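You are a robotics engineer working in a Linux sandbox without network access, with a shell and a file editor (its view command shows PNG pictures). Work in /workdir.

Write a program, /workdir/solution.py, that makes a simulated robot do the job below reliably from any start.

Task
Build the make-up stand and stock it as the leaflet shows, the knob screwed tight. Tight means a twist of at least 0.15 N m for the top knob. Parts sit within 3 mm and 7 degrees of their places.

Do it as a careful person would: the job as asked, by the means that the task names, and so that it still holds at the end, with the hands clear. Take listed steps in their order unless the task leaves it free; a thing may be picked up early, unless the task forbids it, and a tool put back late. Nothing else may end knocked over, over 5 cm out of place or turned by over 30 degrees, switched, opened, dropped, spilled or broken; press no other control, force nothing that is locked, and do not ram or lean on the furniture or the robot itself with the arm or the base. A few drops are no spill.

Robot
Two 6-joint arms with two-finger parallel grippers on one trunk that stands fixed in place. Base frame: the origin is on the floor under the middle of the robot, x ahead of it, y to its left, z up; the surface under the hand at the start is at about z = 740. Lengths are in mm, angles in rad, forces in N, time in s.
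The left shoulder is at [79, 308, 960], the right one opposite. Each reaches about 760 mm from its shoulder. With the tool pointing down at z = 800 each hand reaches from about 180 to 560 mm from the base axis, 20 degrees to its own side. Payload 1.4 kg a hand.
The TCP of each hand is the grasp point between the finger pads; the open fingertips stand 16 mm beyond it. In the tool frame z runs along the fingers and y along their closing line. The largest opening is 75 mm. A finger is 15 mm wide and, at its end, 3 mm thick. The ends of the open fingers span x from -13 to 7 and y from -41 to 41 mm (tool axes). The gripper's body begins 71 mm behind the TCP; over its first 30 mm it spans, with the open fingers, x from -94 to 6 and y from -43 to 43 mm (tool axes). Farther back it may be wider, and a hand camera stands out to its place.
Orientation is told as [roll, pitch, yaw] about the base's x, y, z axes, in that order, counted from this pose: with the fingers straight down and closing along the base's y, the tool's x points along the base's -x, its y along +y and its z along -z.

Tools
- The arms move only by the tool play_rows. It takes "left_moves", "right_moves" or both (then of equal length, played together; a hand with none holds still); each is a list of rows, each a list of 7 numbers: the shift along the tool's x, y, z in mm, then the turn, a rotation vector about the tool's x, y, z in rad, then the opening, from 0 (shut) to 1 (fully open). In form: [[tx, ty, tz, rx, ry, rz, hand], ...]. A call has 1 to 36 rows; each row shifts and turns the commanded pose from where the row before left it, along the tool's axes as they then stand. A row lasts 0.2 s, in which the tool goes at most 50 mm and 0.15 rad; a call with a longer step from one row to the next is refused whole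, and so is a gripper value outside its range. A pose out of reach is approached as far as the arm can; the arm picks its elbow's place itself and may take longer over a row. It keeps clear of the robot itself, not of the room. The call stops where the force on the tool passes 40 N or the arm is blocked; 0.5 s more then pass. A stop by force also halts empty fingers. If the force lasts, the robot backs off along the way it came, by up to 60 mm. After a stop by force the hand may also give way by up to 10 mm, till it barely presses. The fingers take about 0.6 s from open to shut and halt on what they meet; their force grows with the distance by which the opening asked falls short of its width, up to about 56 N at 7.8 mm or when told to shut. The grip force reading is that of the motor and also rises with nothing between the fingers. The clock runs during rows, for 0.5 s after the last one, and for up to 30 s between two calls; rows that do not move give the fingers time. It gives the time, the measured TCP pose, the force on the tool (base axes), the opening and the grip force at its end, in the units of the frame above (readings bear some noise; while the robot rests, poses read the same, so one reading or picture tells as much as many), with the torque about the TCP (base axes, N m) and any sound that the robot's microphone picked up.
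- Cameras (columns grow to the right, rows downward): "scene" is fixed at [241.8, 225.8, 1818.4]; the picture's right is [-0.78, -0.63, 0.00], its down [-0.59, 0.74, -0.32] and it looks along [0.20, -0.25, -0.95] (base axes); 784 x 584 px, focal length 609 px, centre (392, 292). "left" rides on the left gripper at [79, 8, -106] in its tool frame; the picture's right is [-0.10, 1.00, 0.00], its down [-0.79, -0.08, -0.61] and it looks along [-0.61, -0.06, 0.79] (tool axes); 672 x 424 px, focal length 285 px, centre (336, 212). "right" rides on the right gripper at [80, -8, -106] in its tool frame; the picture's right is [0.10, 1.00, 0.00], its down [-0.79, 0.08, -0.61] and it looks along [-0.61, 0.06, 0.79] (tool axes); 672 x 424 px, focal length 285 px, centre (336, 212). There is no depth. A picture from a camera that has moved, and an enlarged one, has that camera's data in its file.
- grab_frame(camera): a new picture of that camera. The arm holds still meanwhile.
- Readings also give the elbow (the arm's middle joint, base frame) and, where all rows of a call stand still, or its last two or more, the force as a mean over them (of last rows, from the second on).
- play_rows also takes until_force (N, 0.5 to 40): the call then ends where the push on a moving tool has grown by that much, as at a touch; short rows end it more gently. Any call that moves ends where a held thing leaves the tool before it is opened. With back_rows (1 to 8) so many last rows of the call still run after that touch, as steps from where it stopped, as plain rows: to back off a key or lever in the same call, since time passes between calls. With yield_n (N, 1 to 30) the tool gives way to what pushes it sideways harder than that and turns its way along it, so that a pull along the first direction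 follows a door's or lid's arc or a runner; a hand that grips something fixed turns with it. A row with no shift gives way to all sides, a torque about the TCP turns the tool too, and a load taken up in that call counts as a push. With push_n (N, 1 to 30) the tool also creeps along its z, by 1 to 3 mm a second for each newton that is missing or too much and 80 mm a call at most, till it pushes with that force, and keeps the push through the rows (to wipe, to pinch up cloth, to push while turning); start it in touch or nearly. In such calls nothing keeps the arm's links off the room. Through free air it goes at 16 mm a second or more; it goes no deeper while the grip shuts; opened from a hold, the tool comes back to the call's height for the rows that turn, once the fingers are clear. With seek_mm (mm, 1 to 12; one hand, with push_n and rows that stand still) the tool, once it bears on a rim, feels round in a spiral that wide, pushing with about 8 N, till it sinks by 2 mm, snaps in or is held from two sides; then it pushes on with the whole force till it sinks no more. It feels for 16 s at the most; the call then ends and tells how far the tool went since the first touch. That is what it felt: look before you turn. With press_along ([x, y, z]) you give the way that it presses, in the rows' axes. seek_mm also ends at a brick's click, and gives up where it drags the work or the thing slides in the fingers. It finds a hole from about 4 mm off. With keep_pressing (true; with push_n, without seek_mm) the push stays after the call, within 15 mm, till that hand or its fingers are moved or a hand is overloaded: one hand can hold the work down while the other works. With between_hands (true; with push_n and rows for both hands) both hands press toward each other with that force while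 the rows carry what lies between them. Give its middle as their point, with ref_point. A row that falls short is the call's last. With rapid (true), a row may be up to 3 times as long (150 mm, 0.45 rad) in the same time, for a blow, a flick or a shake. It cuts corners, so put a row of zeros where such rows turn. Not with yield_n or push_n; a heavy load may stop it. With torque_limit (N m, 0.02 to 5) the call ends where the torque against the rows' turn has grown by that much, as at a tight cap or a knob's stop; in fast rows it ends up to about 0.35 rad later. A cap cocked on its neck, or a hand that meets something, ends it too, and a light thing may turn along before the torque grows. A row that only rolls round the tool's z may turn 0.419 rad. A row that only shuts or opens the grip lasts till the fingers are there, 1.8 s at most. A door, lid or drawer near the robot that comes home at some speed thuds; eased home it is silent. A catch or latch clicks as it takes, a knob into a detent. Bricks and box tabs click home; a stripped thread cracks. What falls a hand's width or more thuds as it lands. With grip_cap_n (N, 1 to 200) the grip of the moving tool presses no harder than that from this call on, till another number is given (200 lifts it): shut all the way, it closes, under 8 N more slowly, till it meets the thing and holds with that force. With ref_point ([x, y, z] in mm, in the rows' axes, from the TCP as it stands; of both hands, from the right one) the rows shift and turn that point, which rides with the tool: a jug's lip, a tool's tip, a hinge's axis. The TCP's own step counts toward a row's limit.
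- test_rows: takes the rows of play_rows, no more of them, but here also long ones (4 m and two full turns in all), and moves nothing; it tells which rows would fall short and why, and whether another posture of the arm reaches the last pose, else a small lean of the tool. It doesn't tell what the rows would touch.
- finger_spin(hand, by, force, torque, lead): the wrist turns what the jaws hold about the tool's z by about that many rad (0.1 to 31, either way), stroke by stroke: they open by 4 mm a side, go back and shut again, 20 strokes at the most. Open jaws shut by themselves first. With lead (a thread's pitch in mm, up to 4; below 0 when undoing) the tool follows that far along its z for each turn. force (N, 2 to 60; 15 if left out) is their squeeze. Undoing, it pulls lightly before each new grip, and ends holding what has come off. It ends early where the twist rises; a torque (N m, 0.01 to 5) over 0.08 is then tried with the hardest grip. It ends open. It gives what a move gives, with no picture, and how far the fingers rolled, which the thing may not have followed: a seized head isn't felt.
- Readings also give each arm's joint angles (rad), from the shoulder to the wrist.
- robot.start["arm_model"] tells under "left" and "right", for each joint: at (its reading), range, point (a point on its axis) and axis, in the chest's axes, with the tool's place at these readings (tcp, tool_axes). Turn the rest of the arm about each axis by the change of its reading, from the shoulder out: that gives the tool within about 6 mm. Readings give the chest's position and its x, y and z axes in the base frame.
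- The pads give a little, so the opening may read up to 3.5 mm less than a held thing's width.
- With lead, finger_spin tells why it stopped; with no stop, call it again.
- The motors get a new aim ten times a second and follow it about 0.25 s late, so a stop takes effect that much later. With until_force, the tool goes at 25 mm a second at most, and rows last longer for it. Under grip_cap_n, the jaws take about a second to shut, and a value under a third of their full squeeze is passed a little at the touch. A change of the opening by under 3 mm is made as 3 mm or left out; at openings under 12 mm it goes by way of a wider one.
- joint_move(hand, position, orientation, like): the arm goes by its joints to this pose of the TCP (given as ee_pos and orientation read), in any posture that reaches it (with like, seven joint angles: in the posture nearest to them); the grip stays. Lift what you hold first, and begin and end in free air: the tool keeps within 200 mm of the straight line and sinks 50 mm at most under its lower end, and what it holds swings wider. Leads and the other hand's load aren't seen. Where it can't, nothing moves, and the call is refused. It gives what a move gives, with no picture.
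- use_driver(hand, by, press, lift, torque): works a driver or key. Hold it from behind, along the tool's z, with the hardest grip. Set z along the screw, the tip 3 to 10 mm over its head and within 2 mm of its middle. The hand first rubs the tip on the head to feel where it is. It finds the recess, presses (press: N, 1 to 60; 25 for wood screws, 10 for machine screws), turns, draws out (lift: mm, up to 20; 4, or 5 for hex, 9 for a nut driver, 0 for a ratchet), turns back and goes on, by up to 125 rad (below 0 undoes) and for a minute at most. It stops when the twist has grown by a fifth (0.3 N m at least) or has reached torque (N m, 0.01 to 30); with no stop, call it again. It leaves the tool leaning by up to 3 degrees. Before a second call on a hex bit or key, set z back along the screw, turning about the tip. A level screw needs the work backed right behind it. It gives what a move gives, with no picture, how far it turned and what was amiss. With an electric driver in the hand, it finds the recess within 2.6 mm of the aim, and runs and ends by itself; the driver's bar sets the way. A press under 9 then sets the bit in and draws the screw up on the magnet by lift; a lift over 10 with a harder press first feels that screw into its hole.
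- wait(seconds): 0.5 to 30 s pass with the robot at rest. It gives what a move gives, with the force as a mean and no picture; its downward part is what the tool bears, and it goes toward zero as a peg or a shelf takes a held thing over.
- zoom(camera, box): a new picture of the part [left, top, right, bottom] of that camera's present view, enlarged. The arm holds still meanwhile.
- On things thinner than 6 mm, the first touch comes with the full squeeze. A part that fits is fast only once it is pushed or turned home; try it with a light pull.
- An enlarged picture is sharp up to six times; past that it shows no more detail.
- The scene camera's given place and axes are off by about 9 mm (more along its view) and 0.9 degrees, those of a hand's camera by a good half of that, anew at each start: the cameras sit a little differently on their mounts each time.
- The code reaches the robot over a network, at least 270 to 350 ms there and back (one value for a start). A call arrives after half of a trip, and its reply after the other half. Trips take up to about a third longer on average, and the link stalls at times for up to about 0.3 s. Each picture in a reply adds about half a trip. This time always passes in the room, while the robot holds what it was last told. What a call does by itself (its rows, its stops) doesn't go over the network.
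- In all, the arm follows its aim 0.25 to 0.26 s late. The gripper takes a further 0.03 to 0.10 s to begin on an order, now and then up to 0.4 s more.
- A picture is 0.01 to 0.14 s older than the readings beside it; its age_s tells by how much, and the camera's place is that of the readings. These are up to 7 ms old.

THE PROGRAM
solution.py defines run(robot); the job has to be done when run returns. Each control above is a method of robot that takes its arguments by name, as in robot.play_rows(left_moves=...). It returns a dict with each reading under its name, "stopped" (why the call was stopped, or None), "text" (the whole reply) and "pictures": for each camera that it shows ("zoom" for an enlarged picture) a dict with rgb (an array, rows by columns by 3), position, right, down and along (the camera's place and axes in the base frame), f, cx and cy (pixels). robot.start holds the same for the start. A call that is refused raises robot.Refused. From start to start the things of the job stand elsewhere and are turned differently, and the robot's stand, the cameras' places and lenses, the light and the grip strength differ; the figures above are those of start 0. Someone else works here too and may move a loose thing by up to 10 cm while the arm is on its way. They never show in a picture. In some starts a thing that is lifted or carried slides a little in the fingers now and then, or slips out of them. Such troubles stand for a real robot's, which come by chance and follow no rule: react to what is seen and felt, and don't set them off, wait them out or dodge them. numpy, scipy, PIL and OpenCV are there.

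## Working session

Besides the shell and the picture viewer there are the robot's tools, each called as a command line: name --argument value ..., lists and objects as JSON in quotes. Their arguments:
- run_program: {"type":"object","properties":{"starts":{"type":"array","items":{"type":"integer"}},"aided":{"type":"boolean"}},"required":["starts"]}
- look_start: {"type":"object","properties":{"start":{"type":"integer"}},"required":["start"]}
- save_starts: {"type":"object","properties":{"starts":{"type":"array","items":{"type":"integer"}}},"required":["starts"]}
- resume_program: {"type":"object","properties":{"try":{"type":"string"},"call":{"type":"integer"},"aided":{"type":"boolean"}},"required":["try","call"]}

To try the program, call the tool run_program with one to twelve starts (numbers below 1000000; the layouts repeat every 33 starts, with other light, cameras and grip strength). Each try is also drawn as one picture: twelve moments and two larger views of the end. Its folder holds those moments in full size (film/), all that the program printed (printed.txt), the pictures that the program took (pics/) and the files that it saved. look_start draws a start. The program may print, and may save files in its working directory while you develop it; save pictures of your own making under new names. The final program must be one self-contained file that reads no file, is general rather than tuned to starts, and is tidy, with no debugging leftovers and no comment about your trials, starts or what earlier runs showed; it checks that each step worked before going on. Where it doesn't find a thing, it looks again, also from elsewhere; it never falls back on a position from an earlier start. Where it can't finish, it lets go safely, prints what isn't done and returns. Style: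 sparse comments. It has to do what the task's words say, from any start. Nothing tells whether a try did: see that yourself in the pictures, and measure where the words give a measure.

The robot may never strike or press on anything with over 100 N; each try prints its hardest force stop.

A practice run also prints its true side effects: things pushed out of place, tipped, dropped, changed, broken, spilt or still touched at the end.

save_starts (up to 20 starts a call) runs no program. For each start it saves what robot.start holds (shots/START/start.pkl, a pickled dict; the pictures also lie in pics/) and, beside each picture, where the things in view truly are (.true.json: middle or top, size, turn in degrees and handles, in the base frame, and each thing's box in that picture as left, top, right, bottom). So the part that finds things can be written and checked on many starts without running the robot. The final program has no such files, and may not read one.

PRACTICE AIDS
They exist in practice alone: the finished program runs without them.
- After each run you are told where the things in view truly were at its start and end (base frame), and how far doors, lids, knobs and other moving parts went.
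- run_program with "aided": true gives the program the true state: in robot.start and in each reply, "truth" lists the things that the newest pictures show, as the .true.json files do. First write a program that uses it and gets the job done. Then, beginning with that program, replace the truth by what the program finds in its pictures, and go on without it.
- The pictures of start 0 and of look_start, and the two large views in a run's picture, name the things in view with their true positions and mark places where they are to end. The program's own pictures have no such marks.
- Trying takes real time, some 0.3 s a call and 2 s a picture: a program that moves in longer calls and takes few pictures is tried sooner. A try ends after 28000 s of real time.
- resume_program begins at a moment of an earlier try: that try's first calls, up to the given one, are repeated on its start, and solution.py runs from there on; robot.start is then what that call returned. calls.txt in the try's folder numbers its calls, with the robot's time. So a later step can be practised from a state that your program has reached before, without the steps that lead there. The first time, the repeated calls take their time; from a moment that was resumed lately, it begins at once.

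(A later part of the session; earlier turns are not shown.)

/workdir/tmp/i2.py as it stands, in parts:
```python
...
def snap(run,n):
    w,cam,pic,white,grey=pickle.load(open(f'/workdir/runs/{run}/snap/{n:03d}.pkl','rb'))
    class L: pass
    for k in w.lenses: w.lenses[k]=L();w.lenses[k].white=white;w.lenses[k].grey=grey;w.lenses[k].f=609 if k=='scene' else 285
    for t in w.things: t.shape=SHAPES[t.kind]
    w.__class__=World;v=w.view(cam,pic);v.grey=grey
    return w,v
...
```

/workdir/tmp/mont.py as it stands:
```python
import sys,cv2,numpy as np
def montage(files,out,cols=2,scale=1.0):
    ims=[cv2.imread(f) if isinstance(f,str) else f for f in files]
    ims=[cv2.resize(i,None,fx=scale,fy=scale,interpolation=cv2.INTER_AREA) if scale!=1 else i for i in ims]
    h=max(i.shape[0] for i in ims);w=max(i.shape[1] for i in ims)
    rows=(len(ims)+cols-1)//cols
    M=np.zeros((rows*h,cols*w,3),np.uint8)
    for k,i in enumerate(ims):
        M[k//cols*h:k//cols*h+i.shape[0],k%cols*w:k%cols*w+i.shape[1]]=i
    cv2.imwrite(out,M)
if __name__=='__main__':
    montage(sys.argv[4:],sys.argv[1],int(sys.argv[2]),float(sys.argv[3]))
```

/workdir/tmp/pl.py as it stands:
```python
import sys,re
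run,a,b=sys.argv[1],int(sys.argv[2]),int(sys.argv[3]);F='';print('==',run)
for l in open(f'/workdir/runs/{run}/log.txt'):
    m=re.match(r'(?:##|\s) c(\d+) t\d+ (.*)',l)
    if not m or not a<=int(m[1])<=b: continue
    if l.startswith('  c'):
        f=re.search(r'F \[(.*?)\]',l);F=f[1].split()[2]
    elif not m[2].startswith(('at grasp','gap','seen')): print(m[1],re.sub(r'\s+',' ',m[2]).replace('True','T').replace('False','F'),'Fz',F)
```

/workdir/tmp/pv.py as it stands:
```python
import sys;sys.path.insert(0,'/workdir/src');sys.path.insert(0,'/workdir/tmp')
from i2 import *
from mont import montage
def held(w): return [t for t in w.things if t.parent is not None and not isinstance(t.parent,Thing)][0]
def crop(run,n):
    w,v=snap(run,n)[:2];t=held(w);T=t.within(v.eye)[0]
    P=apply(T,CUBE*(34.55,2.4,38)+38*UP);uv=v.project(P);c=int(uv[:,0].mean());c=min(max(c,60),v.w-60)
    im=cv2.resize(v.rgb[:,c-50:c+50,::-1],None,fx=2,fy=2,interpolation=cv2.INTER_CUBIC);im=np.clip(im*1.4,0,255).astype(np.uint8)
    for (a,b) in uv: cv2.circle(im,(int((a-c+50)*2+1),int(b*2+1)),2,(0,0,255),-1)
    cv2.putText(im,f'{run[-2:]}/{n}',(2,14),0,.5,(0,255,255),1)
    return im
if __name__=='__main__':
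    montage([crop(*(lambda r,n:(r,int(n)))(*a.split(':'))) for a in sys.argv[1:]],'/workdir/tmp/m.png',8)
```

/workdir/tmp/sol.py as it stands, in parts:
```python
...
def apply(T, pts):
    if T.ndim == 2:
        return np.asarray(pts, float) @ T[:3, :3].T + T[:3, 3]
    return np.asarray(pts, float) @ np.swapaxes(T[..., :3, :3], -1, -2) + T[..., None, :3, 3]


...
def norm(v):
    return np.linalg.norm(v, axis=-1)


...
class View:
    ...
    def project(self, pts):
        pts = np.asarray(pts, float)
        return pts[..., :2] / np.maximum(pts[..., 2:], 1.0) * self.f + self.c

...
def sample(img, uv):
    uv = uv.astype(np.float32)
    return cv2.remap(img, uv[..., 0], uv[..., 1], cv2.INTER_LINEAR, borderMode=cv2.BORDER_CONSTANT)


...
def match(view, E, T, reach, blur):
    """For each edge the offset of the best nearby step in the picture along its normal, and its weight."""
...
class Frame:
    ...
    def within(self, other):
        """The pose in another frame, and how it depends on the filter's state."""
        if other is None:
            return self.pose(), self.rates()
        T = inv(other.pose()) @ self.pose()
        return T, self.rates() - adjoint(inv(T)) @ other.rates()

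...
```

View /workdir/tmp/m1.png

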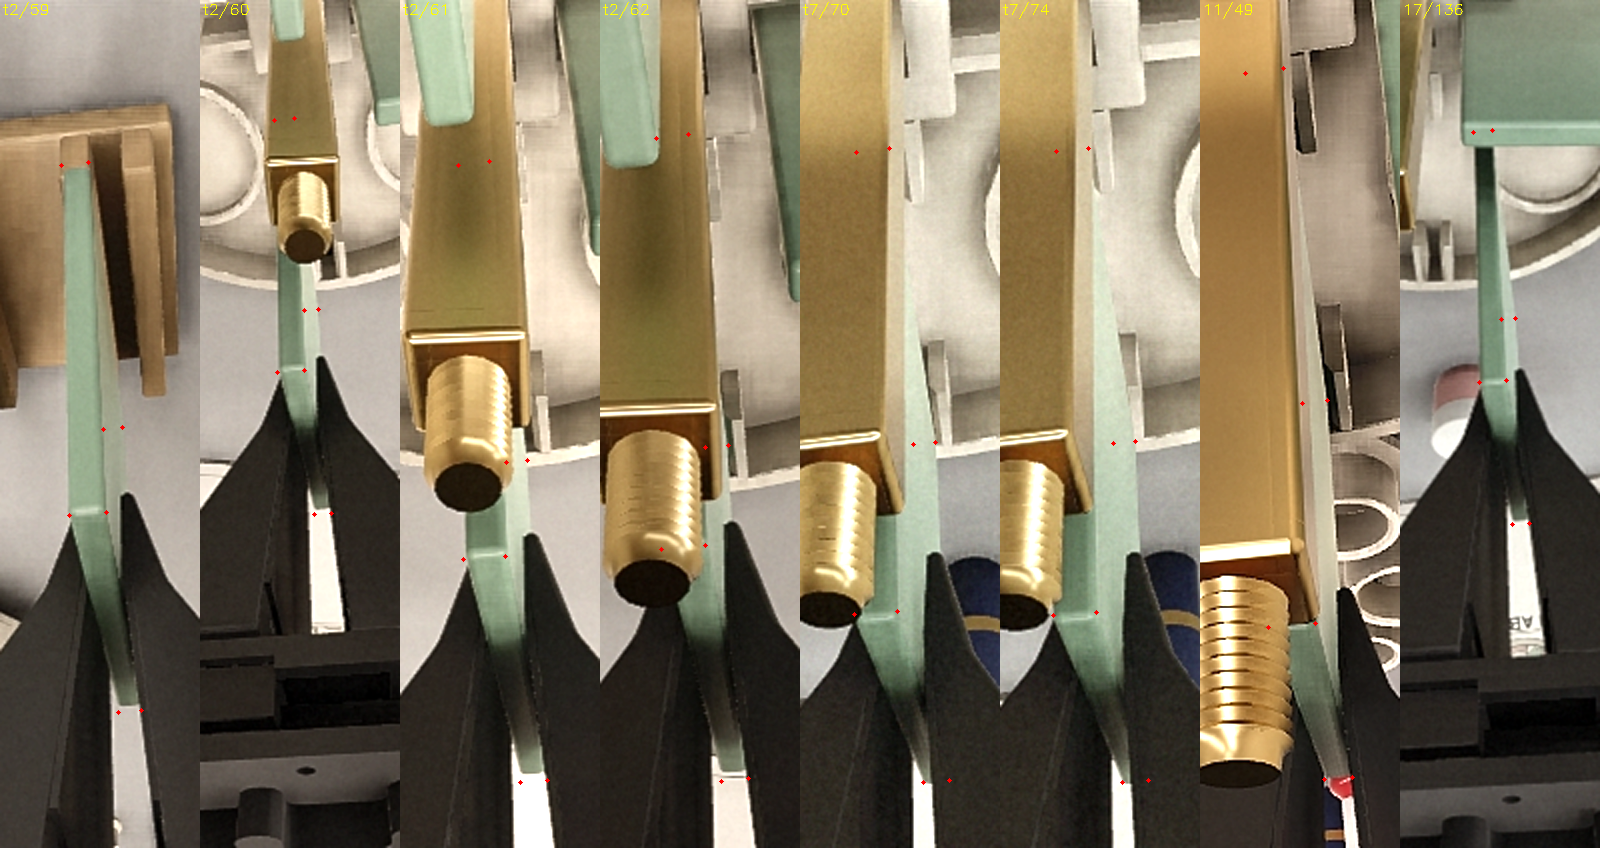

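View /workdir/tmp/m.png

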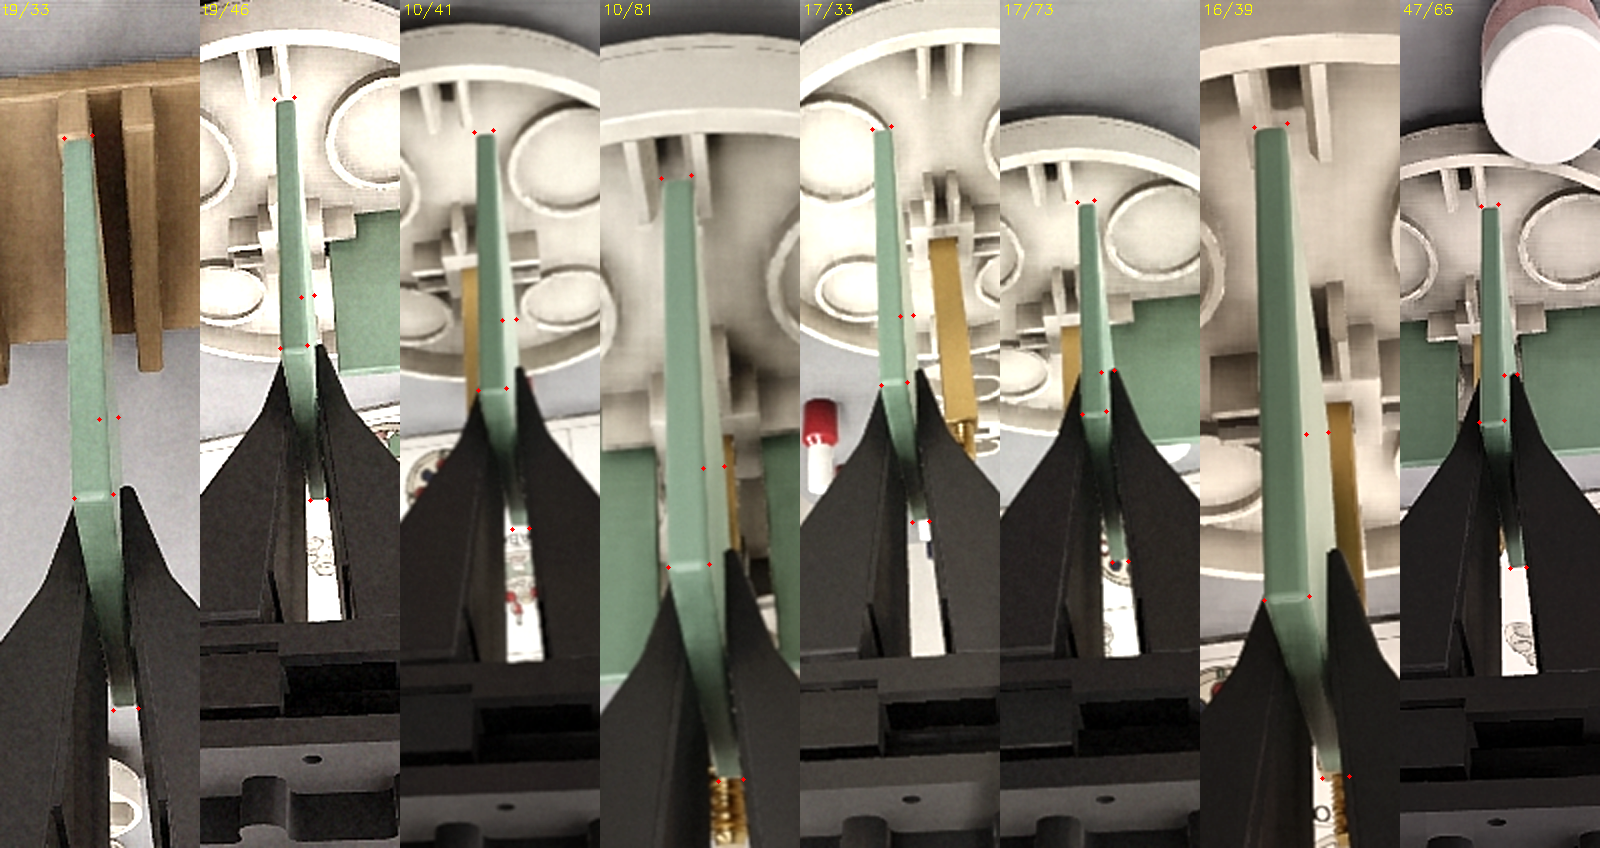

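```bash
cd /workdir; python tmp/pl.py 033_start2 59 118; python tmp/pl.py 033_start3 65 92; python tmp/pl.py 033_start9 66 118;  python tmp/pl.py 033_start11 95 158; python tmp/pl.py 033_start3 158 206
```

```text
== 033_start2
59 MOVE panel [480.9 260.7] left lean 34 score 30 to [ 434.5 -104. 758. ] Fz 
70 look T T [ 12.2 -14.6 59.2] [-0.6 -0.5 -1.3] Fz -0.1
74 look T T [ 0.5 1. 22.3] [ 0.3 -0.2 -0. ] Fz 2.3
76 look T T [-1.9 -0.4 9.4] [ 0. -0.1 0.4] Fz 4.5
78 look T T [-2.5 -0.2 7.8] [-0.4 1.4 0.6] Fz 10.3
78 wedge [4. 0.2] Fz 10.3
80 look T T [-2.7 0.1 7.7] [-0.2 2.4 0.7] Fz 6.4
80 wedge [8. 0.3] Fz 6.4
82 look T T [-2.2 -0. 7.3] [-0.2 2.7 0.9] Fz 5.1
82 wedge [12. 0.9] Fz 5.1
84 look T T [2.8 0. 3.4] [0.5 2.5 1. ] Fz 0.8
84 wedge [16. -0.5] Fz 0.8
88 put [-1.2 -0. 0.2] [-0.2 1.3 -0. ] Fz -2.1
89 MOVE panel [438.8 257.5] left lean 28 score 31 to [477.1 -51.4 758.1] Fz -2.1
99 look T T [11.4 17.4 44. ] [-0.2 0.1 -0.8] Fz -1.3
103 look T T [-0. 2. 21.8] [ 0.5 -0.2 0. ] Fz 1.9
105 look T T [ 0.7 2.2 18.3] [ 0.3 -0.2 0. ] Fz 1.9
107 look T T [ 0.7 1.9 20.9] [ 0.4 -0.3 -0. ] Fz 0.5
109 look T T [ 1. 0.5 18.8] [ 0. -0.1 0.1] Fz -0.1
111 look T T [-0.2 -0.6 14. ] [-0.2 0. 0.2] Fz 2.4
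113 look T T [ 0.4 -0.7 10.1] [-0.4 -0.2 0.1] Fz 1.8
115 look T T [ 3. -0.4 4.3] [-0.2 -0.6 0.3] Fz 1.9
115 wedge [3.1 0.3] Fz 1.9
== 033_start3
65 MOVE panel [548.1 350.4] left lean 34 score 29 to [540.7 44.1 757.8] Fz 
75 look T T [11.3 16.9 62.5] [ 0.2 -0.8 0.2] Fz 0.2
78 look T T [ 0.1 -0.2 24. ] [-0.1 -0.1 0. ] Fz 1.4
80 look T T [-1.6 -0.3 9.1] [-0.2 0.4 0.1] Fz 4.9
82 look T T [-2.7 -0.5 7.7] [0.1 2.4 0.1] Fz 8.5
82 wedge [4. 0.2] Fz 8.5
84 look T T [-3.3 -0.5 7.5] [ 0.2 3.2 -0. ] Fz 8.
84 wedge [8. 0.4] Fz 8.
86 look T T [-2.1 -0.4 7.4] [-0.1 2.7 -0.4] Fz 4.9
86 wedge [12. 1.4] Fz 4.9
88 look T T [ 1.7 -0.1 5.7] [-0.3 2.5 -0.5] Fz 3.8
88 wedge [16. 0.1] Fz 3.8
== 033_start9
66 MOVE panel [460.7 387.4] left lean 22 score 30 to [507.4 40.3 758.1] Fz 
76 look T T [ 7.7 17.6 41.1] [-0.5 -0.8 -0.6] Fz -1.1
80 look T T [-1.2 -0.4 21.4] [0.3 0.1 0.5] Fz 1.4
82 look T T [-1.9 -0.6 9.1] [0.5 0.5 0.8] Fz 4.3
84 look T T [-2.5 -0.7 8.1] [0.6 1.5 0.9] Fz 10.6
84 wedge [4. 0.3] Fz 10.6
86 look T T [-3.3 -0.6 8. ] [0.6 2.5 0.8] Fz 10.7
86 wedge [8. 0.6] Fz 10.7
88 look T T [-3.4 -0.5 7.9] [0.5 3.4 0.6] Fz 8.5
88 wedge [12. 1.6] Fz 8.5
90 look T T [ 0.4 -0. 5.9] [ 0.4 2.9 -0. ] Fz 2.9
90 wedge [16. 0.5] Fz 2.9
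94 put [-2.1 0.1 -0.1] [ 0.2 0.6 -0.2] Fz -2.9
95 MOVE panel [426. 373.5] left lean 22 score 32 to [455.7 -3.7 757.9] Fz -2.9
105 look T T [11.6 -6. 51. ] [ 0. -0.3 -0.6] Fz 2.4
109 look T T [ 0.5 0.5 19.4] [0.2 0. 0.3] Fz 1.
111 look T T [-0.7 0.4 11.3] [0.3 0.7 0.3] Fz 3.3
113 look T T [ 0.3 -0.2 5.4] [0.3 0.9 0.7] Fz 2.9
113 wedge [ 4. -0.2] Fz 2.9
117 put [-3.3 0.7 -0.8] [0.1 1.2 0.1] Fz -2.1
118 MOVE base [503.5 -9.5] left lean 42 score 31 to [485. 30. 740.] Fz -2.1
== 033_start11
95 MOVE panel [509.4 316.3] left lean 34 score 28 to [ 429.9 -106. 758.1] Fz 
106 look T T [ 3.9 -18.9 46.3] [0. 0.9 0.7] Fz -1.3
110 look F T [ 0.6 -1.9 18. ] [-0.4 0.2 -0.3] Fz -0.3
112 look F T [-0.4 -0.3 20.8] [-0.3 0.2 -0.3] Fz -0.9
114 look F T [-1.2 -0.2 9.2] [-0.2 0.2 -0.2] Fz 0.6
116 look T T [3.1 0.4 8. ] [-0. -0.7 -1.4] Fz 2.4
116 wedge [4. 0.1] Fz 2.4
118 look T T [4.1 0.2 8.1] [-0. -0.6 -1.4] Fz 1.3
118 wedge [ 4.4 -0.1] Fz 1.3
120 look T T [3.9 0.7 7.4] [-0.1 -0.3 -1.1] Fz 2.9
120 wedge [4.4 0.5] Fz 2.9
122 look F T [3.4 0.2 4.5] [ 0.1 -0.1 -0.9] Fz 1.
122 wedge [ 4.4 -1.3] Fz 1.
127 put [ 0.7 0.2 -0. ] [ 0.7 -0.1 -0.6] Fz -0.7
128 MOVE panel [435.7 298.2] left lean 22 score 31 to [379.6 -60.8 758. ] Fz -0.7
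138 look T T [ 13.6 -13.1 61.2] [-0.1 -0.7 -0.9] Fz -1.3
142 look T T [ 1.1 -0.7 20.3] [-0.1 0.1 -0.1] Fz 1.2
144 look T T [-0.1 -0.7 21. ] [ 0. 0.3 -0. ] Fz 2.2
146 look T T [-0.9 -0.4 9.9] [0.2 0.4 0. ] Fz 2.9
148 look T T [-1.7 -0.2 7.8] [-0. 1.4 0.2] Fz 10.5
148 wedge [4. 0.2] Fz 10.5
150 look T T [-1.8 0.3 7.8] [0.1 1.9 0.4] Fz 8.
150 wedge [8. 0.3] Fz 8.
152 look T T [-1.9 0.5 7.6] [-0.1 2.8 0.5] Fz 7.5
152 wedge [12. 0.8] Fz 7.5
154 look T T [ 0.7 -0. 3.4] [0.2 2.9 0.9] Fz 0.3
154 wedge [16. -0.8] Fz 0.3
158 put [-1.8 0.3 -0.5] [-0.2 0.9 0.1] Fz -2.
== 033_start3
158 MOVE panel [615.3 339.4] left lean 33 score 37 to [540.6 353.3 748. ] Fz 
169 look T T [-3.1 3.4 26.2] [1.4 0.2 0.3] Fz -2.
172 look T T [ 0.9 1.4 18. ] [ 0. -0. 0.2] Fz 2.8
174 look T T [ 0.2 1.6 18.2] [ 0.1 -0.2 -0.1] Fz 2.7
176 look T T [ 0. 0.6 17.5] [ 0.1 0. -0.1] Fz 2.8
178 look T T [ 0.5 -4.5 11.9] [-0.8 -0.1 -0.1] Fz 10.5
178 blocked Fz 10.5
179 feel [-0.3 3.6] [ 0.2 -2.7 12.2] Fz 8.2
180 feel [-0.4 6.8] [-0.3 0.9 12.2] Fz 9.1
181 feel [-0.3 5.1] [-1.2 0.7 12.5] Fz 5.8
182 feel [0.5 4.5] [-0.3 1.3 12.4] Fz 5.3
183 look T F [-0.6 2.1 12.4] [-0.3 0.1 -0.3] Fz 5.3
183 again Fz 5.3
186 look T T [-1.1 1.5 18.1] [-0.2 0.1 -0.3] Fz 2.9
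188 look T T [ 0.4 -2.2 22.2] [-0.2 0. -0.2] Fz 2.3
190 look T T [-0.6 1.1 19.3] [ 0.2 0.2 -0.2] Fz 2.2
192 look T T [ 0.5 -3.8 11.9] [-1. -0.1 -0.1] Fz 11.1
192 blocked Fz 11.1
193 feel [-0.3 3. ] [ 1.7 -2.9 12.1] Fz 10.5
194 feel [-1.3 6.3] [ 1.2 -0.5 11.9] Fz 10.8
195 feel [-2. 5.7] [-0.7 -1.9 11.7] Fz 12.4
196 feel [-1.6 7.2] [ 0.9 -2.3 12. ] Fz 8.9
197 look T T [-0.1 -0.9 12. ] [-1.4 -0.2 0.1] Fz 8.9
197 again Fz 8.9
200 look T F [ 0.4 -0.9 21. ] [-0. 0.1 0.1] Fz 1.9
202 look T T [-0.5 -0.6 5.1] [0. 0. 0.2] Fz 2.3
206 put [ 0. -0.7 0.2] [ 0.3 -0.3 0.3] Fz -1.9
```

```bash
cd /workdir; python tmp/pl.py 033_start17 155 268 | cut -c1-70 | paste - - | cut -c1-150; grep -E "^  p(7[3-9]|8[0-9]) " runs/033_start17/log.txt | cut -c1-140; python tmp/mont.py tmp/m.png 2 1 runs/033_start17/ov/0{74,78,85,90}.jpg
```

```text
== 033_start17	155 MOVE panel [446.8 304.4] left lean 15 score 31 to [405.7 -48.9 757
166 look T T [ 11.7 -12.3 50.1] [-0.7 0. 1.1] Fz -0.6	169 look T T [ 0. 0.9 22.2] [-0.1 0.2 -0.2] Fz 0.2
171 look T T [-0.1 0.5 9.5] [-0.3 0.2 -0.2] Fz 2.4	173 look T T [-1.7 0.6 8.5] [ 0. 1.9 -0.3] Fz 10.4
173 wedge [ 3.6 -0.2] Fz 10.4	175 look T T [-2.2 0.7 8.5] [ 0.1 2.3 -0.2] Fz 10.6
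175 wedge [ 7.6 -0.6] Fz 10.6	177 look T T [-5. 0.7 9.8] [ 0.4 5.2 -0.1] Fz 8.7
177 wedge [11.6 -0.2] Fz 8.7	179 look T T [-1.9 -0. 7.1] [ 0.2 3.6 -0.1] Fz 3.6
179 wedge [15.6 -2. ] Fz 3.6	179 again Fz 3.6
182 look T T [ 3. 2.2 20.9] [ 0. -0.1 -0.7] Fz 1.1	184 look T T [ 0.1 1.1 22.6] [ 0.2 0.1 -0.4] Fz 1.9
186 look T F [ 2.3 -0.3 12.4] [ 0.3 -0.6 -0.3] Fz 11.1	186 blocked Fz 11.1
187 feel [-1.4 0.3] [ 1.5 0.1 12.6] Fz 9.	188 feel [-2.3 1.2] [ 1. 0.7 12.6] Fz 11.
189 feel [-2.9 -0.3] [-0.1 -0.9 12.8] Fz 13.2	190 feel [-2.9 0.4] [ 0.6 -0. 12.9] Fz 12.7
191 look T T [ 1. 0.4 12.1] [ 0.3 -0.7 -0.6] Fz 12.7	193 look T F [ 1.7 1.4 12.6] [ 0.7 -0.4 -0.7] Fz 9.9
193 again Fz 9.9	196 look T T [ 0.4 -0.2 23.5] [-0.1 0.1 -0.4] Fz 1.6
198 look T T [ 0.8 -0.2 14.1] [-0.2 -0.1 -0.5] Fz 9.6	198 blocked Fz 9.6
199 feel [-0.5 0.1] [ 0.8 0.2 13.4] Fz 8.	200 feel [-1. 0.9] [-0.5 1.5 14.3] Fz 8.3
201 feel [-0.6 -1.2] [-1.1 0.5 14.1] Fz 8.3	202 feel [ 0. -1.6] [-0.9 0.6 13.9] Fz 8.
203 look T T [ 0. 1.4 13.3] [ 0.1 0.3 -0.8] Fz 8.	205 look T T [-0.3 1.4 12.9] [ 0.3 0.2 -0.9] Fz 7.6
205 again Fz 7.6	208 look T T [ 2.5 -0.1 20.5] [ 0. 0.2 -0.2] Fz 0.7
210 look T T [-1.1 1.3 25.2] [ 0.3 0.8 -0.1] Fz 2.2	214 look T T [-1.5 -0.8 23.7] [-0.2 0.4 0.2] Fz 2.2
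216 look T T [-0.8 -1.5 22.3] [-0.2 0.5 0.2] Fz 1.2	218 look T T [-1.2 -0. 23.1] [0. 0.6 0.2] Fz 1.7
220 look T F [ 1.8 -0.5 11. ] [ 0. -0.2 0.1] Fz 8.	222 look T F [4. 1. 8.] [ 0.3 -0.1 -0. ] Fz 14.7
222 wedge [1.7 0.2] Fz 14.7	224 look T F [3.5 0.9 7.9] [ 0.4 -0. -0. ] Fz 15.5
224 wedge [ 1.7 -0.3] Fz 15.5	226 look T F [3.4 0.9 7.9] [0.4 0.1 0. ] Fz 14.6
226 wedge [1.7 0. ] Fz 14.6	228 look T F [ 2.6 -0.3 7.9] [0.6 0.3 0.3] Fz 16.5
228 wedge [ 1.8 -1.8] Fz 16.5	228 again Fz 16.5
231 look T T [-0.8 -0.4 23.6] [ 0.2 0.7 -0.6] Fz 2.2	233 look T T [-0.2 -1.1 12.7] [-0.4 0.1 -0.7] Fz 9.9
233 blocked Fz 9.9	234 feel [0.1 0.9] [ 0.6 -0. 11.9] Fz 10.5
235 look T T [ 0.5 -0.7 11.5] [-0.4 -0.4 -1. ] Fz 10.5	237 look T F [ 1.1 0. 10.7] [-0.2 -0.2 -0.5] Fz 8.8
239 look T F [2.7 0.5 7.9] [ 0.1 0. -0.2] Fz 13.8	239 wedge [ 2.4 -0. ] Fz 13.8
241 look T F [3.5 0.7 7.8] [ 0.1 -0. -0.3] Fz 14.9	241 wedge [ 3.2 -0.3] Fz 14.9
243 look T F [3.6 0.8 7.7] [ 0.1 -0.1 -0.3] Fz 13.5	243 wedge [3.2 0.1] Fz 13.5
245 look T F [3.3 0.3 7.6] [ 0.2 -0.2 -0.2] Fz 14.9	245 wedge [ 3.2 -1.7] Fz 14.9
245 again Fz 14.9	247 TROUBLE it does not go in Fz -3.2
249 look T T [ 2.5 3.6 33.3] [-0.8 -1. -1. ] Fz 1.7	251 look T T [-4.3 -0.5 15. ] [ 0.4 2.7 -0.6] Fz 2.
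253 look T T [-1.3 0.7 19.4] [-0.1 0.8 0.3] Fz 1.5	256 look T T [-0.5 0.2 19.8] [-0.2 0.1 0.1] Fz 2.3
258 look T T [-0.6 -0.1 6. ] [-0.3 0.1 -0.1] Fz 2.2	262 put [-1.9 -0.4 -0.1] [-0.3 0.6 -0.5] Fz -2.6
  p73 left f285 lar:0.87/418/s7/d3.8 sma:0.99/509/s3/d1.5 bas:1.00/18/s0/d0.2 kno:0.98/52/s0/d0.7 pan*:0.86/29/s0/d0.3 pan:0.97/38/s1/d0.7 j
  p74 left f465 lar:0.86/380/s4/d1.3 pan*:0.97/30/s0/d0.3
  p75 left f488 lar:0.85/357/s2/d0.6 pan*:0.93/27/s0/d0.1
  p76 left f492 lar:0.84/360/s4/d1.1 pan*:0.96/27/s0/d0.9
  p77 left f492 lar:0.84/363/s5/d2.4 pan*:0.88/26/s0/d0.2
  p78 left f490 lar:0.84/355/s4/d2.2 pan*:0.93/28/s1/d3.2
  p79 left f497 lar:0.84/345/s3/d1.8 pan*:0.92/25/s0/d0.1
  p80 left f475 lar:0.87/349/s10/d2.8 pan*:0.82/28/s0/d0.2
  p81 left f470 lar:0.88/360/s4/d2.0 pan*:0.82/28/s0/d0.1
  p82 left f497 lar:0.44/344/s4/d2.0 pan*:0.96/25/s0/d0.3
  p83 left f492 lar:0.54/342/s6/d1.9 pan*:0.86/28/s0/d0.1
  p84 left f496 lar:0.49/346/s6/d2.4 pan*:0.92/25/s0/d0.2
  p85 left f470 lar:0.89/358/s3/d1.6 pan*:0.86/28/s0/d0.1
  p86 left f492 lar:0.86/347/s16/d1.0 pan*:0.86/28/s0/d0.3
  p87 left f485 lar:0.62/354/s11/d2.1 pan*:0.82/28/s0/d0.1
  p88 left f487 lar:0.60/356/s6/d1.1 pan*:0.86/28/s0/d0.1
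  p89 left f480 lar:0.89/346/s12/d2.5 pan*:0.82/28/s0/d0.1
```

View /workdir/tmp/m.png

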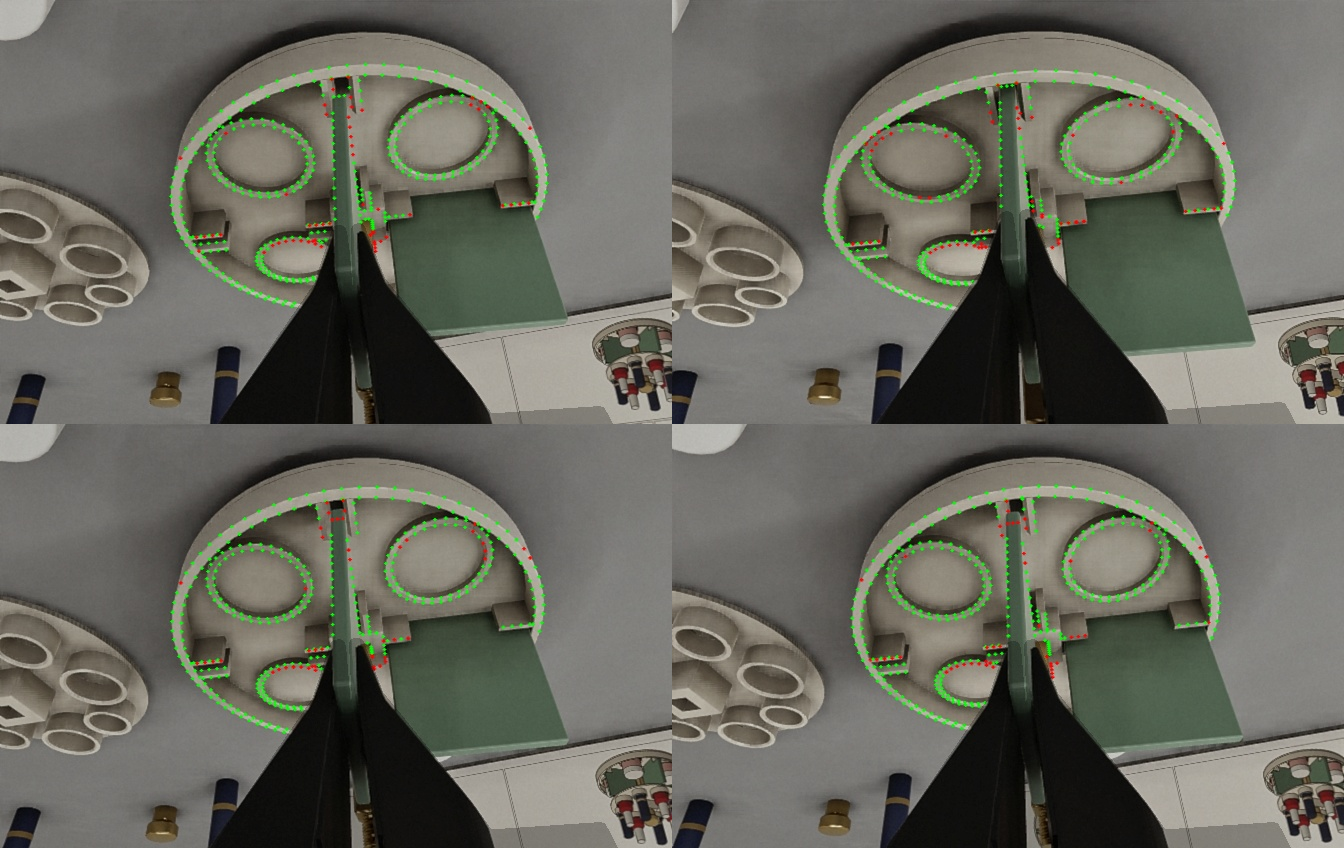

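```bash
cd /workdir; cat > tmp/pr.py <<'E'
import sys,re,pickle;sys.path.insert(0,'/workdir/src');sys.path.insert(0,'/workdir/tmp')
from pv import *
import matplotlib;matplotlib.use('Agg');import matplotlib.pyplot as plt
E
python -c "import matplotlib" 2>&1 | tail -1
cat > tmp/pr.py <<'E'
import sys,re,pickle;sys.path.insert(0,'/workdir/src');sys.path.insert(0,'/workdir/tmp')
from pv import *
rows=[]
for run in ['033_start%d'%k for k in (2,3,5,7,9,10,11,17)]+['032_start%d'%k for k in (15,16,18,47)]:
    L=open(f'/workdir/runs/{run}/log.txt').read().split('\n');first=False;cnt=0
    for l in L:
        if 'gap' in l and 'of 5' in l: first=2
        m=re.match(r'  p(\d+) .*pan\*',l)
        if m and first and cnt<4:
            first-=1;cnt+=1
            w,v=snap(run,int(m[1]));t=held(w);T=t.within(v.eye)[0];e=inv(T)[:3,3];sx,sz=np.sign(e[0]),np.sign(e[2]-38)
            c=np.array([sx*34.55,0,38+sz*38]);ray=(c-e)/norm(c-e);d=np.cross(ray,(0,1,0));d/=norm(d);d*=np.sign(-d[0]*sx)
            s=np.arange(-6,6.01,.1);P=c+s[None,:,None]*d+np.linspace(-1.2,1.2,40)[:,None,None]*np.array([0,1,0.])
            im=sample(v.img,v.project(apply(T,P))).mean(2);p=im.mean(0);p/=p[:25].mean()
            print(run,m[1],'f%.0f'%v.f,'eye',e.round(0),'peak %.1f'%s[p[30:90].argmax()+30],'%.2f'%p[30:90].max(),' '.join('%3.0f'%(100*(x-1)) for x in p[20:101:5]))
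E
OMP_NUM_THREADS=1 python tmp/pr.py
```

```text
ModuleNotFoundError: No module named 'matplotlib'
033_start2 30 f410 eye [127.  -9. 110.] peak -0.3 1.32   0   0   1   0   0   1   3  28  20 -21 -24 -30 -34 -37 -40 -47 -48
033_start2 31 f285 eye [127.  -9. 110.] peak -0.3 1.29  -1   1   2  -0  -2  -4  11  27  23  -6  -4 -15 -26 -33 -32 -39 -42
033_start2 42 f402 eye [121.  -9. 123.] peak 0.6 1.35  -0   0   1   1   1   2   2  -0  10  35  18 -18 -18 -22 -23 -23 -25
033_start2 43 f285 eye [121.  -9. 124.] peak 0.2 1.28   1   0   0  -0   0  -0  -2   6  25  14 -18 -17 -19 -22 -24 -26 -28
033_start3 33 f411 eye [-127.    6.  109.] peak -0.3 1.18   1   1   0   1   1  -1   1  12   7 -28 -32 -36 -38 -38 -42 -47 -50
033_start3 34 f285 eye [-127.    5.  110.] peak -0.6 1.26   0   1   0   0   1   1  15  26  -9 -22 -23 -30 -35 -36 -38 -40 -42
033_start3 45 f409 eye [-121.    6.  124.] peak 0.2 1.23   0  -0   0   1   1   1  -0   6  19  17  -0  -9 -16 -20 -22 -25 -26
033_start3 46 f285 eye [-121.    5.  124.] peak -0.0 1.27   0   1   1   0  -0  -2  -0  20  27   7  -8  -7 -10 -14 -16 -17 -16
033_start5 33 f410 eye [-125.    9.  127.] peak 0.7 1.25  -1  -2   1  -0   0   1  -0   1   7  23  12 -12 -17 -24 -27 -29 -33
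033_start5 34 f285 eye [-125.    9.  127.] peak 0.1 1.26   1   2   1   1   1  -0  -3   5  24  17 -11 -15 -20 -22 -24 -28 -30
033_start5 42 f404 eye [-121.    9.   97.] peak 0.8 1.17  -1   1   3   1   1   1   3   2   5  13   5 -16 -24 -28 -32 -40 -49
033_start5 43 f285 eye [-121.    9.   97.] peak -2.1 1.52   1  -1   3  30  50  14  12   8   1  -6 -16 -36 -50 -59 -64 -71 -75
033_start7 68 f400 eye [122. -13. 121.] peak 1.1 1.26   0  -0   0  -0  -1  -1  -0   0  -1  11  26  -4 -20 -25 -27 -28 -29
033_start7 69 f285 eye [122. -13. 121.] peak 0.4 1.35   1   0   3   4   4   3   5   6  24  34   6  -7  -4  -8  -8 -14 -18
033_start7 83 f451 eye [-81.  13. 171.] peak 0.7 1.40   2   3   1   2   2   1  -2  14  27  38  35  25  25  24  25  24  23
033_start7 84 f285 eye [-81.  14. 171.] peak 0.7 1.28  -7 -13 -15 -14 -15 -15 -16 -13   7  26  23  22  22  20  18  19  19
033_start9 33 f403 eye [113.  -5. 136.] peak 0.1 1.27   0   0   1   1   1   1  -2  12  24  14  -7 -12 -16 -16 -16 -18 -18
033_start9 34 f285 eye [113.  -6. 136.] peak -0.0 1.19   0   1   1  -1  -1  -1  -2   8  19   7  -8 -12 -13 -15 -15 -16 -18
033_start9 45 f406 eye [114.  -5. 138.] peak 1.1 1.27  -1  -0   0   0   1   1   1   1   1  19  26   3 -13 -17 -18 -18 -17
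033_start9 46 f285 eye [113.  -6. 138.] peak 1.1 1.50   1  -1  -1   0   1  -0   2  -1   4  34  50  20  21  21  14  12   9
033_start10 31 f390 eye [-114.    7.  132.] peak 1.7 1.24   1   0   0   2   1   1   1   2   2   1   8  23  24  16   6   0  -1
033_start10 32 f285 eye [-114.    7.  132.] peak 1.7 1.36   1   1   2   2   2   1   1   1   1   1  16  33  27   9   8   6   4
033_start10 40 f389 eye [-116.    7.  131.] peak 1.3 1.29   0   0   1   1   2   2   1   2   1  12  27  28  17   8   2  -2  -2
033_start10 41 f285 eye [-116.    8.  132.] peak 0.5 1.42   1   0   0   1   1   2   1   3  28  42  27  12   8   4   3   0  -3
033_start11 34 f419 eye [121.  -8. 112.] peak -0.6 1.32   1  -0   1   0   0  -2  13  28  -8 -13 -17 -20 -21 -24 -24 -24 -24
033_start11 35 f285 eye [121.  -8. 112.] peak -3.0 0.93  -2  -4  -7  -9 -11 -13 -12 -12 -14 -20 -22 -25 -29 -35 -38 -43 -48
033_start11 44 f421 eye [121.  -8. 113.] peak 0.7 1.36  -0  -0   0   0   1   1   1   1   4  27  27 -13 -14 -21 -22 -22 -24
033_start11 45 f285 eye [121.  -8. 113.] peak 0.2 1.23  -0   0   0   1   1   0  -0   2  21  12 -21 -21 -22 -28 -30 -32 -31
033_start17 32 f393 eye [-118.    6.  133.] peak -0.2 1.37   0  -2  -1   0  -0  -0   8  30  34  18  11   3  -2  -4  -5  -8  -8
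033_start17 33 f285 eye [-118.    7.  133.] peak -0.3 1.24  -0   1   1   1   1  -1   7  23  21   1  -6  -8 -11 -15 -17 -18 -21
033_start17 60 f389 eye [-115.    6.  132.] peak 0.5 1.44  -1   0   2   1   3   2   2   5  28  44  39  32  26  24  22  25  22
033_start17 61 f285 eye [-115.    7.  133.] peak 0.1 1.24   1   1   2   0   1   1   1  11  24  17  -2  -6  -9 -11 -13 -15 -16
032_start15 31 f382 eye [-126.    3.   91.] peak 2.0 1.06   0  -1  -1   0  -1  -2  -8 -17 -31  -0   1   4   6   3   4   9  17
032_start15 32 f285 eye [-127.    3.   91.] peak -1.2 1.20   0   0  -1  -4  -3  16  14   2   3   4   5   6   6   1   0   3   6
032_start15 39 f388 eye [-102.    3.  116.] peak 1.7 1.36  -0   0  -0   1   1   1   2   2   2   2  16  33  31  16   6   2   2
032_start15 40 f285 eye [-102.    3.  116.] peak 1.7 1.43  -1  -1  -1  -1  -1  -2  -2  -1  -1   0  15  38  33  20  18  16  15
032_start16 37 f390 eye [-114.    8.  117.] peak 1.0 1.54   1   1   1   1   1   1  -0   5  13  22  54  46  43  42  39  33  26
032_start16 38 f285 eye [-114.    9.  117.] peak -0.1 1.38   1   0   2   2   1  -1   7  34  37   3  -1  -4 -12 -16 -19 -24 -31
032_start16 46 f422 eye [-77.   8. 163.] peak 1.7 1.43  -0  -1  -3  -3  -3  -4  -4  -4  -7  11  24  40  38  29  25  22  21
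032_start16 47 f285 eye [-77.   9. 163.] peak 1.3 1.45  -3  -6  -9  -9  -9  -9 -10 -11   5  24  43  45  45  42  41  41  41
032_start18 35 f381 eye [-118.    7.  114.] peak 1.6 1.76   0   1   1   1   1   2   1   1   4  14  30  76  73  69  66  62  56
032_start18 36 f285 eye [-118.    8.  115.] peak 0.1 1.34   1   1   1   1   1   1  -0  13  32  24   5   2   2  -3  -8 -14 -25
032_start18 51 f379 eye [-118.    7.  114.] peak 1.0 1.73   0  -1   1   0   0   2   1   7  26  40  73  70  67  65  62  55  51
032_start18 52 f285 eye [-118.    7.  115.] peak -0.3 1.23  -0   0   0  -0   1  -1   6  22  14 -15 -17 -20 -24 -26 -29 -30 -30
032_start47 33 f396 eye [-108.    8.  118.] peak 1.2 1.39  -0   2   0   2   3   2   2   3   2  18  37  30  22  16  14  14  13
032_start47 34 f285 eye [-109.    8.  118.] peak 0.3 1.33   1   1   1   1   1   1   0  -2  17  30   2 -16 -12 -13 -12 -14 -12
032_start47 41 f394 eye [-122.    8.  119.] peak 1.3 1.37   0   0   1   2   1   3   4   3   1   9  32  28   1  -7 -14 -19 -23
032_start47 42 f285 eye [-122.    8.  119.] peak 0.5 1.45   0   1   0   0   1   1   2  -0  22  45  22   6   2   1  -2  -4  -7
```

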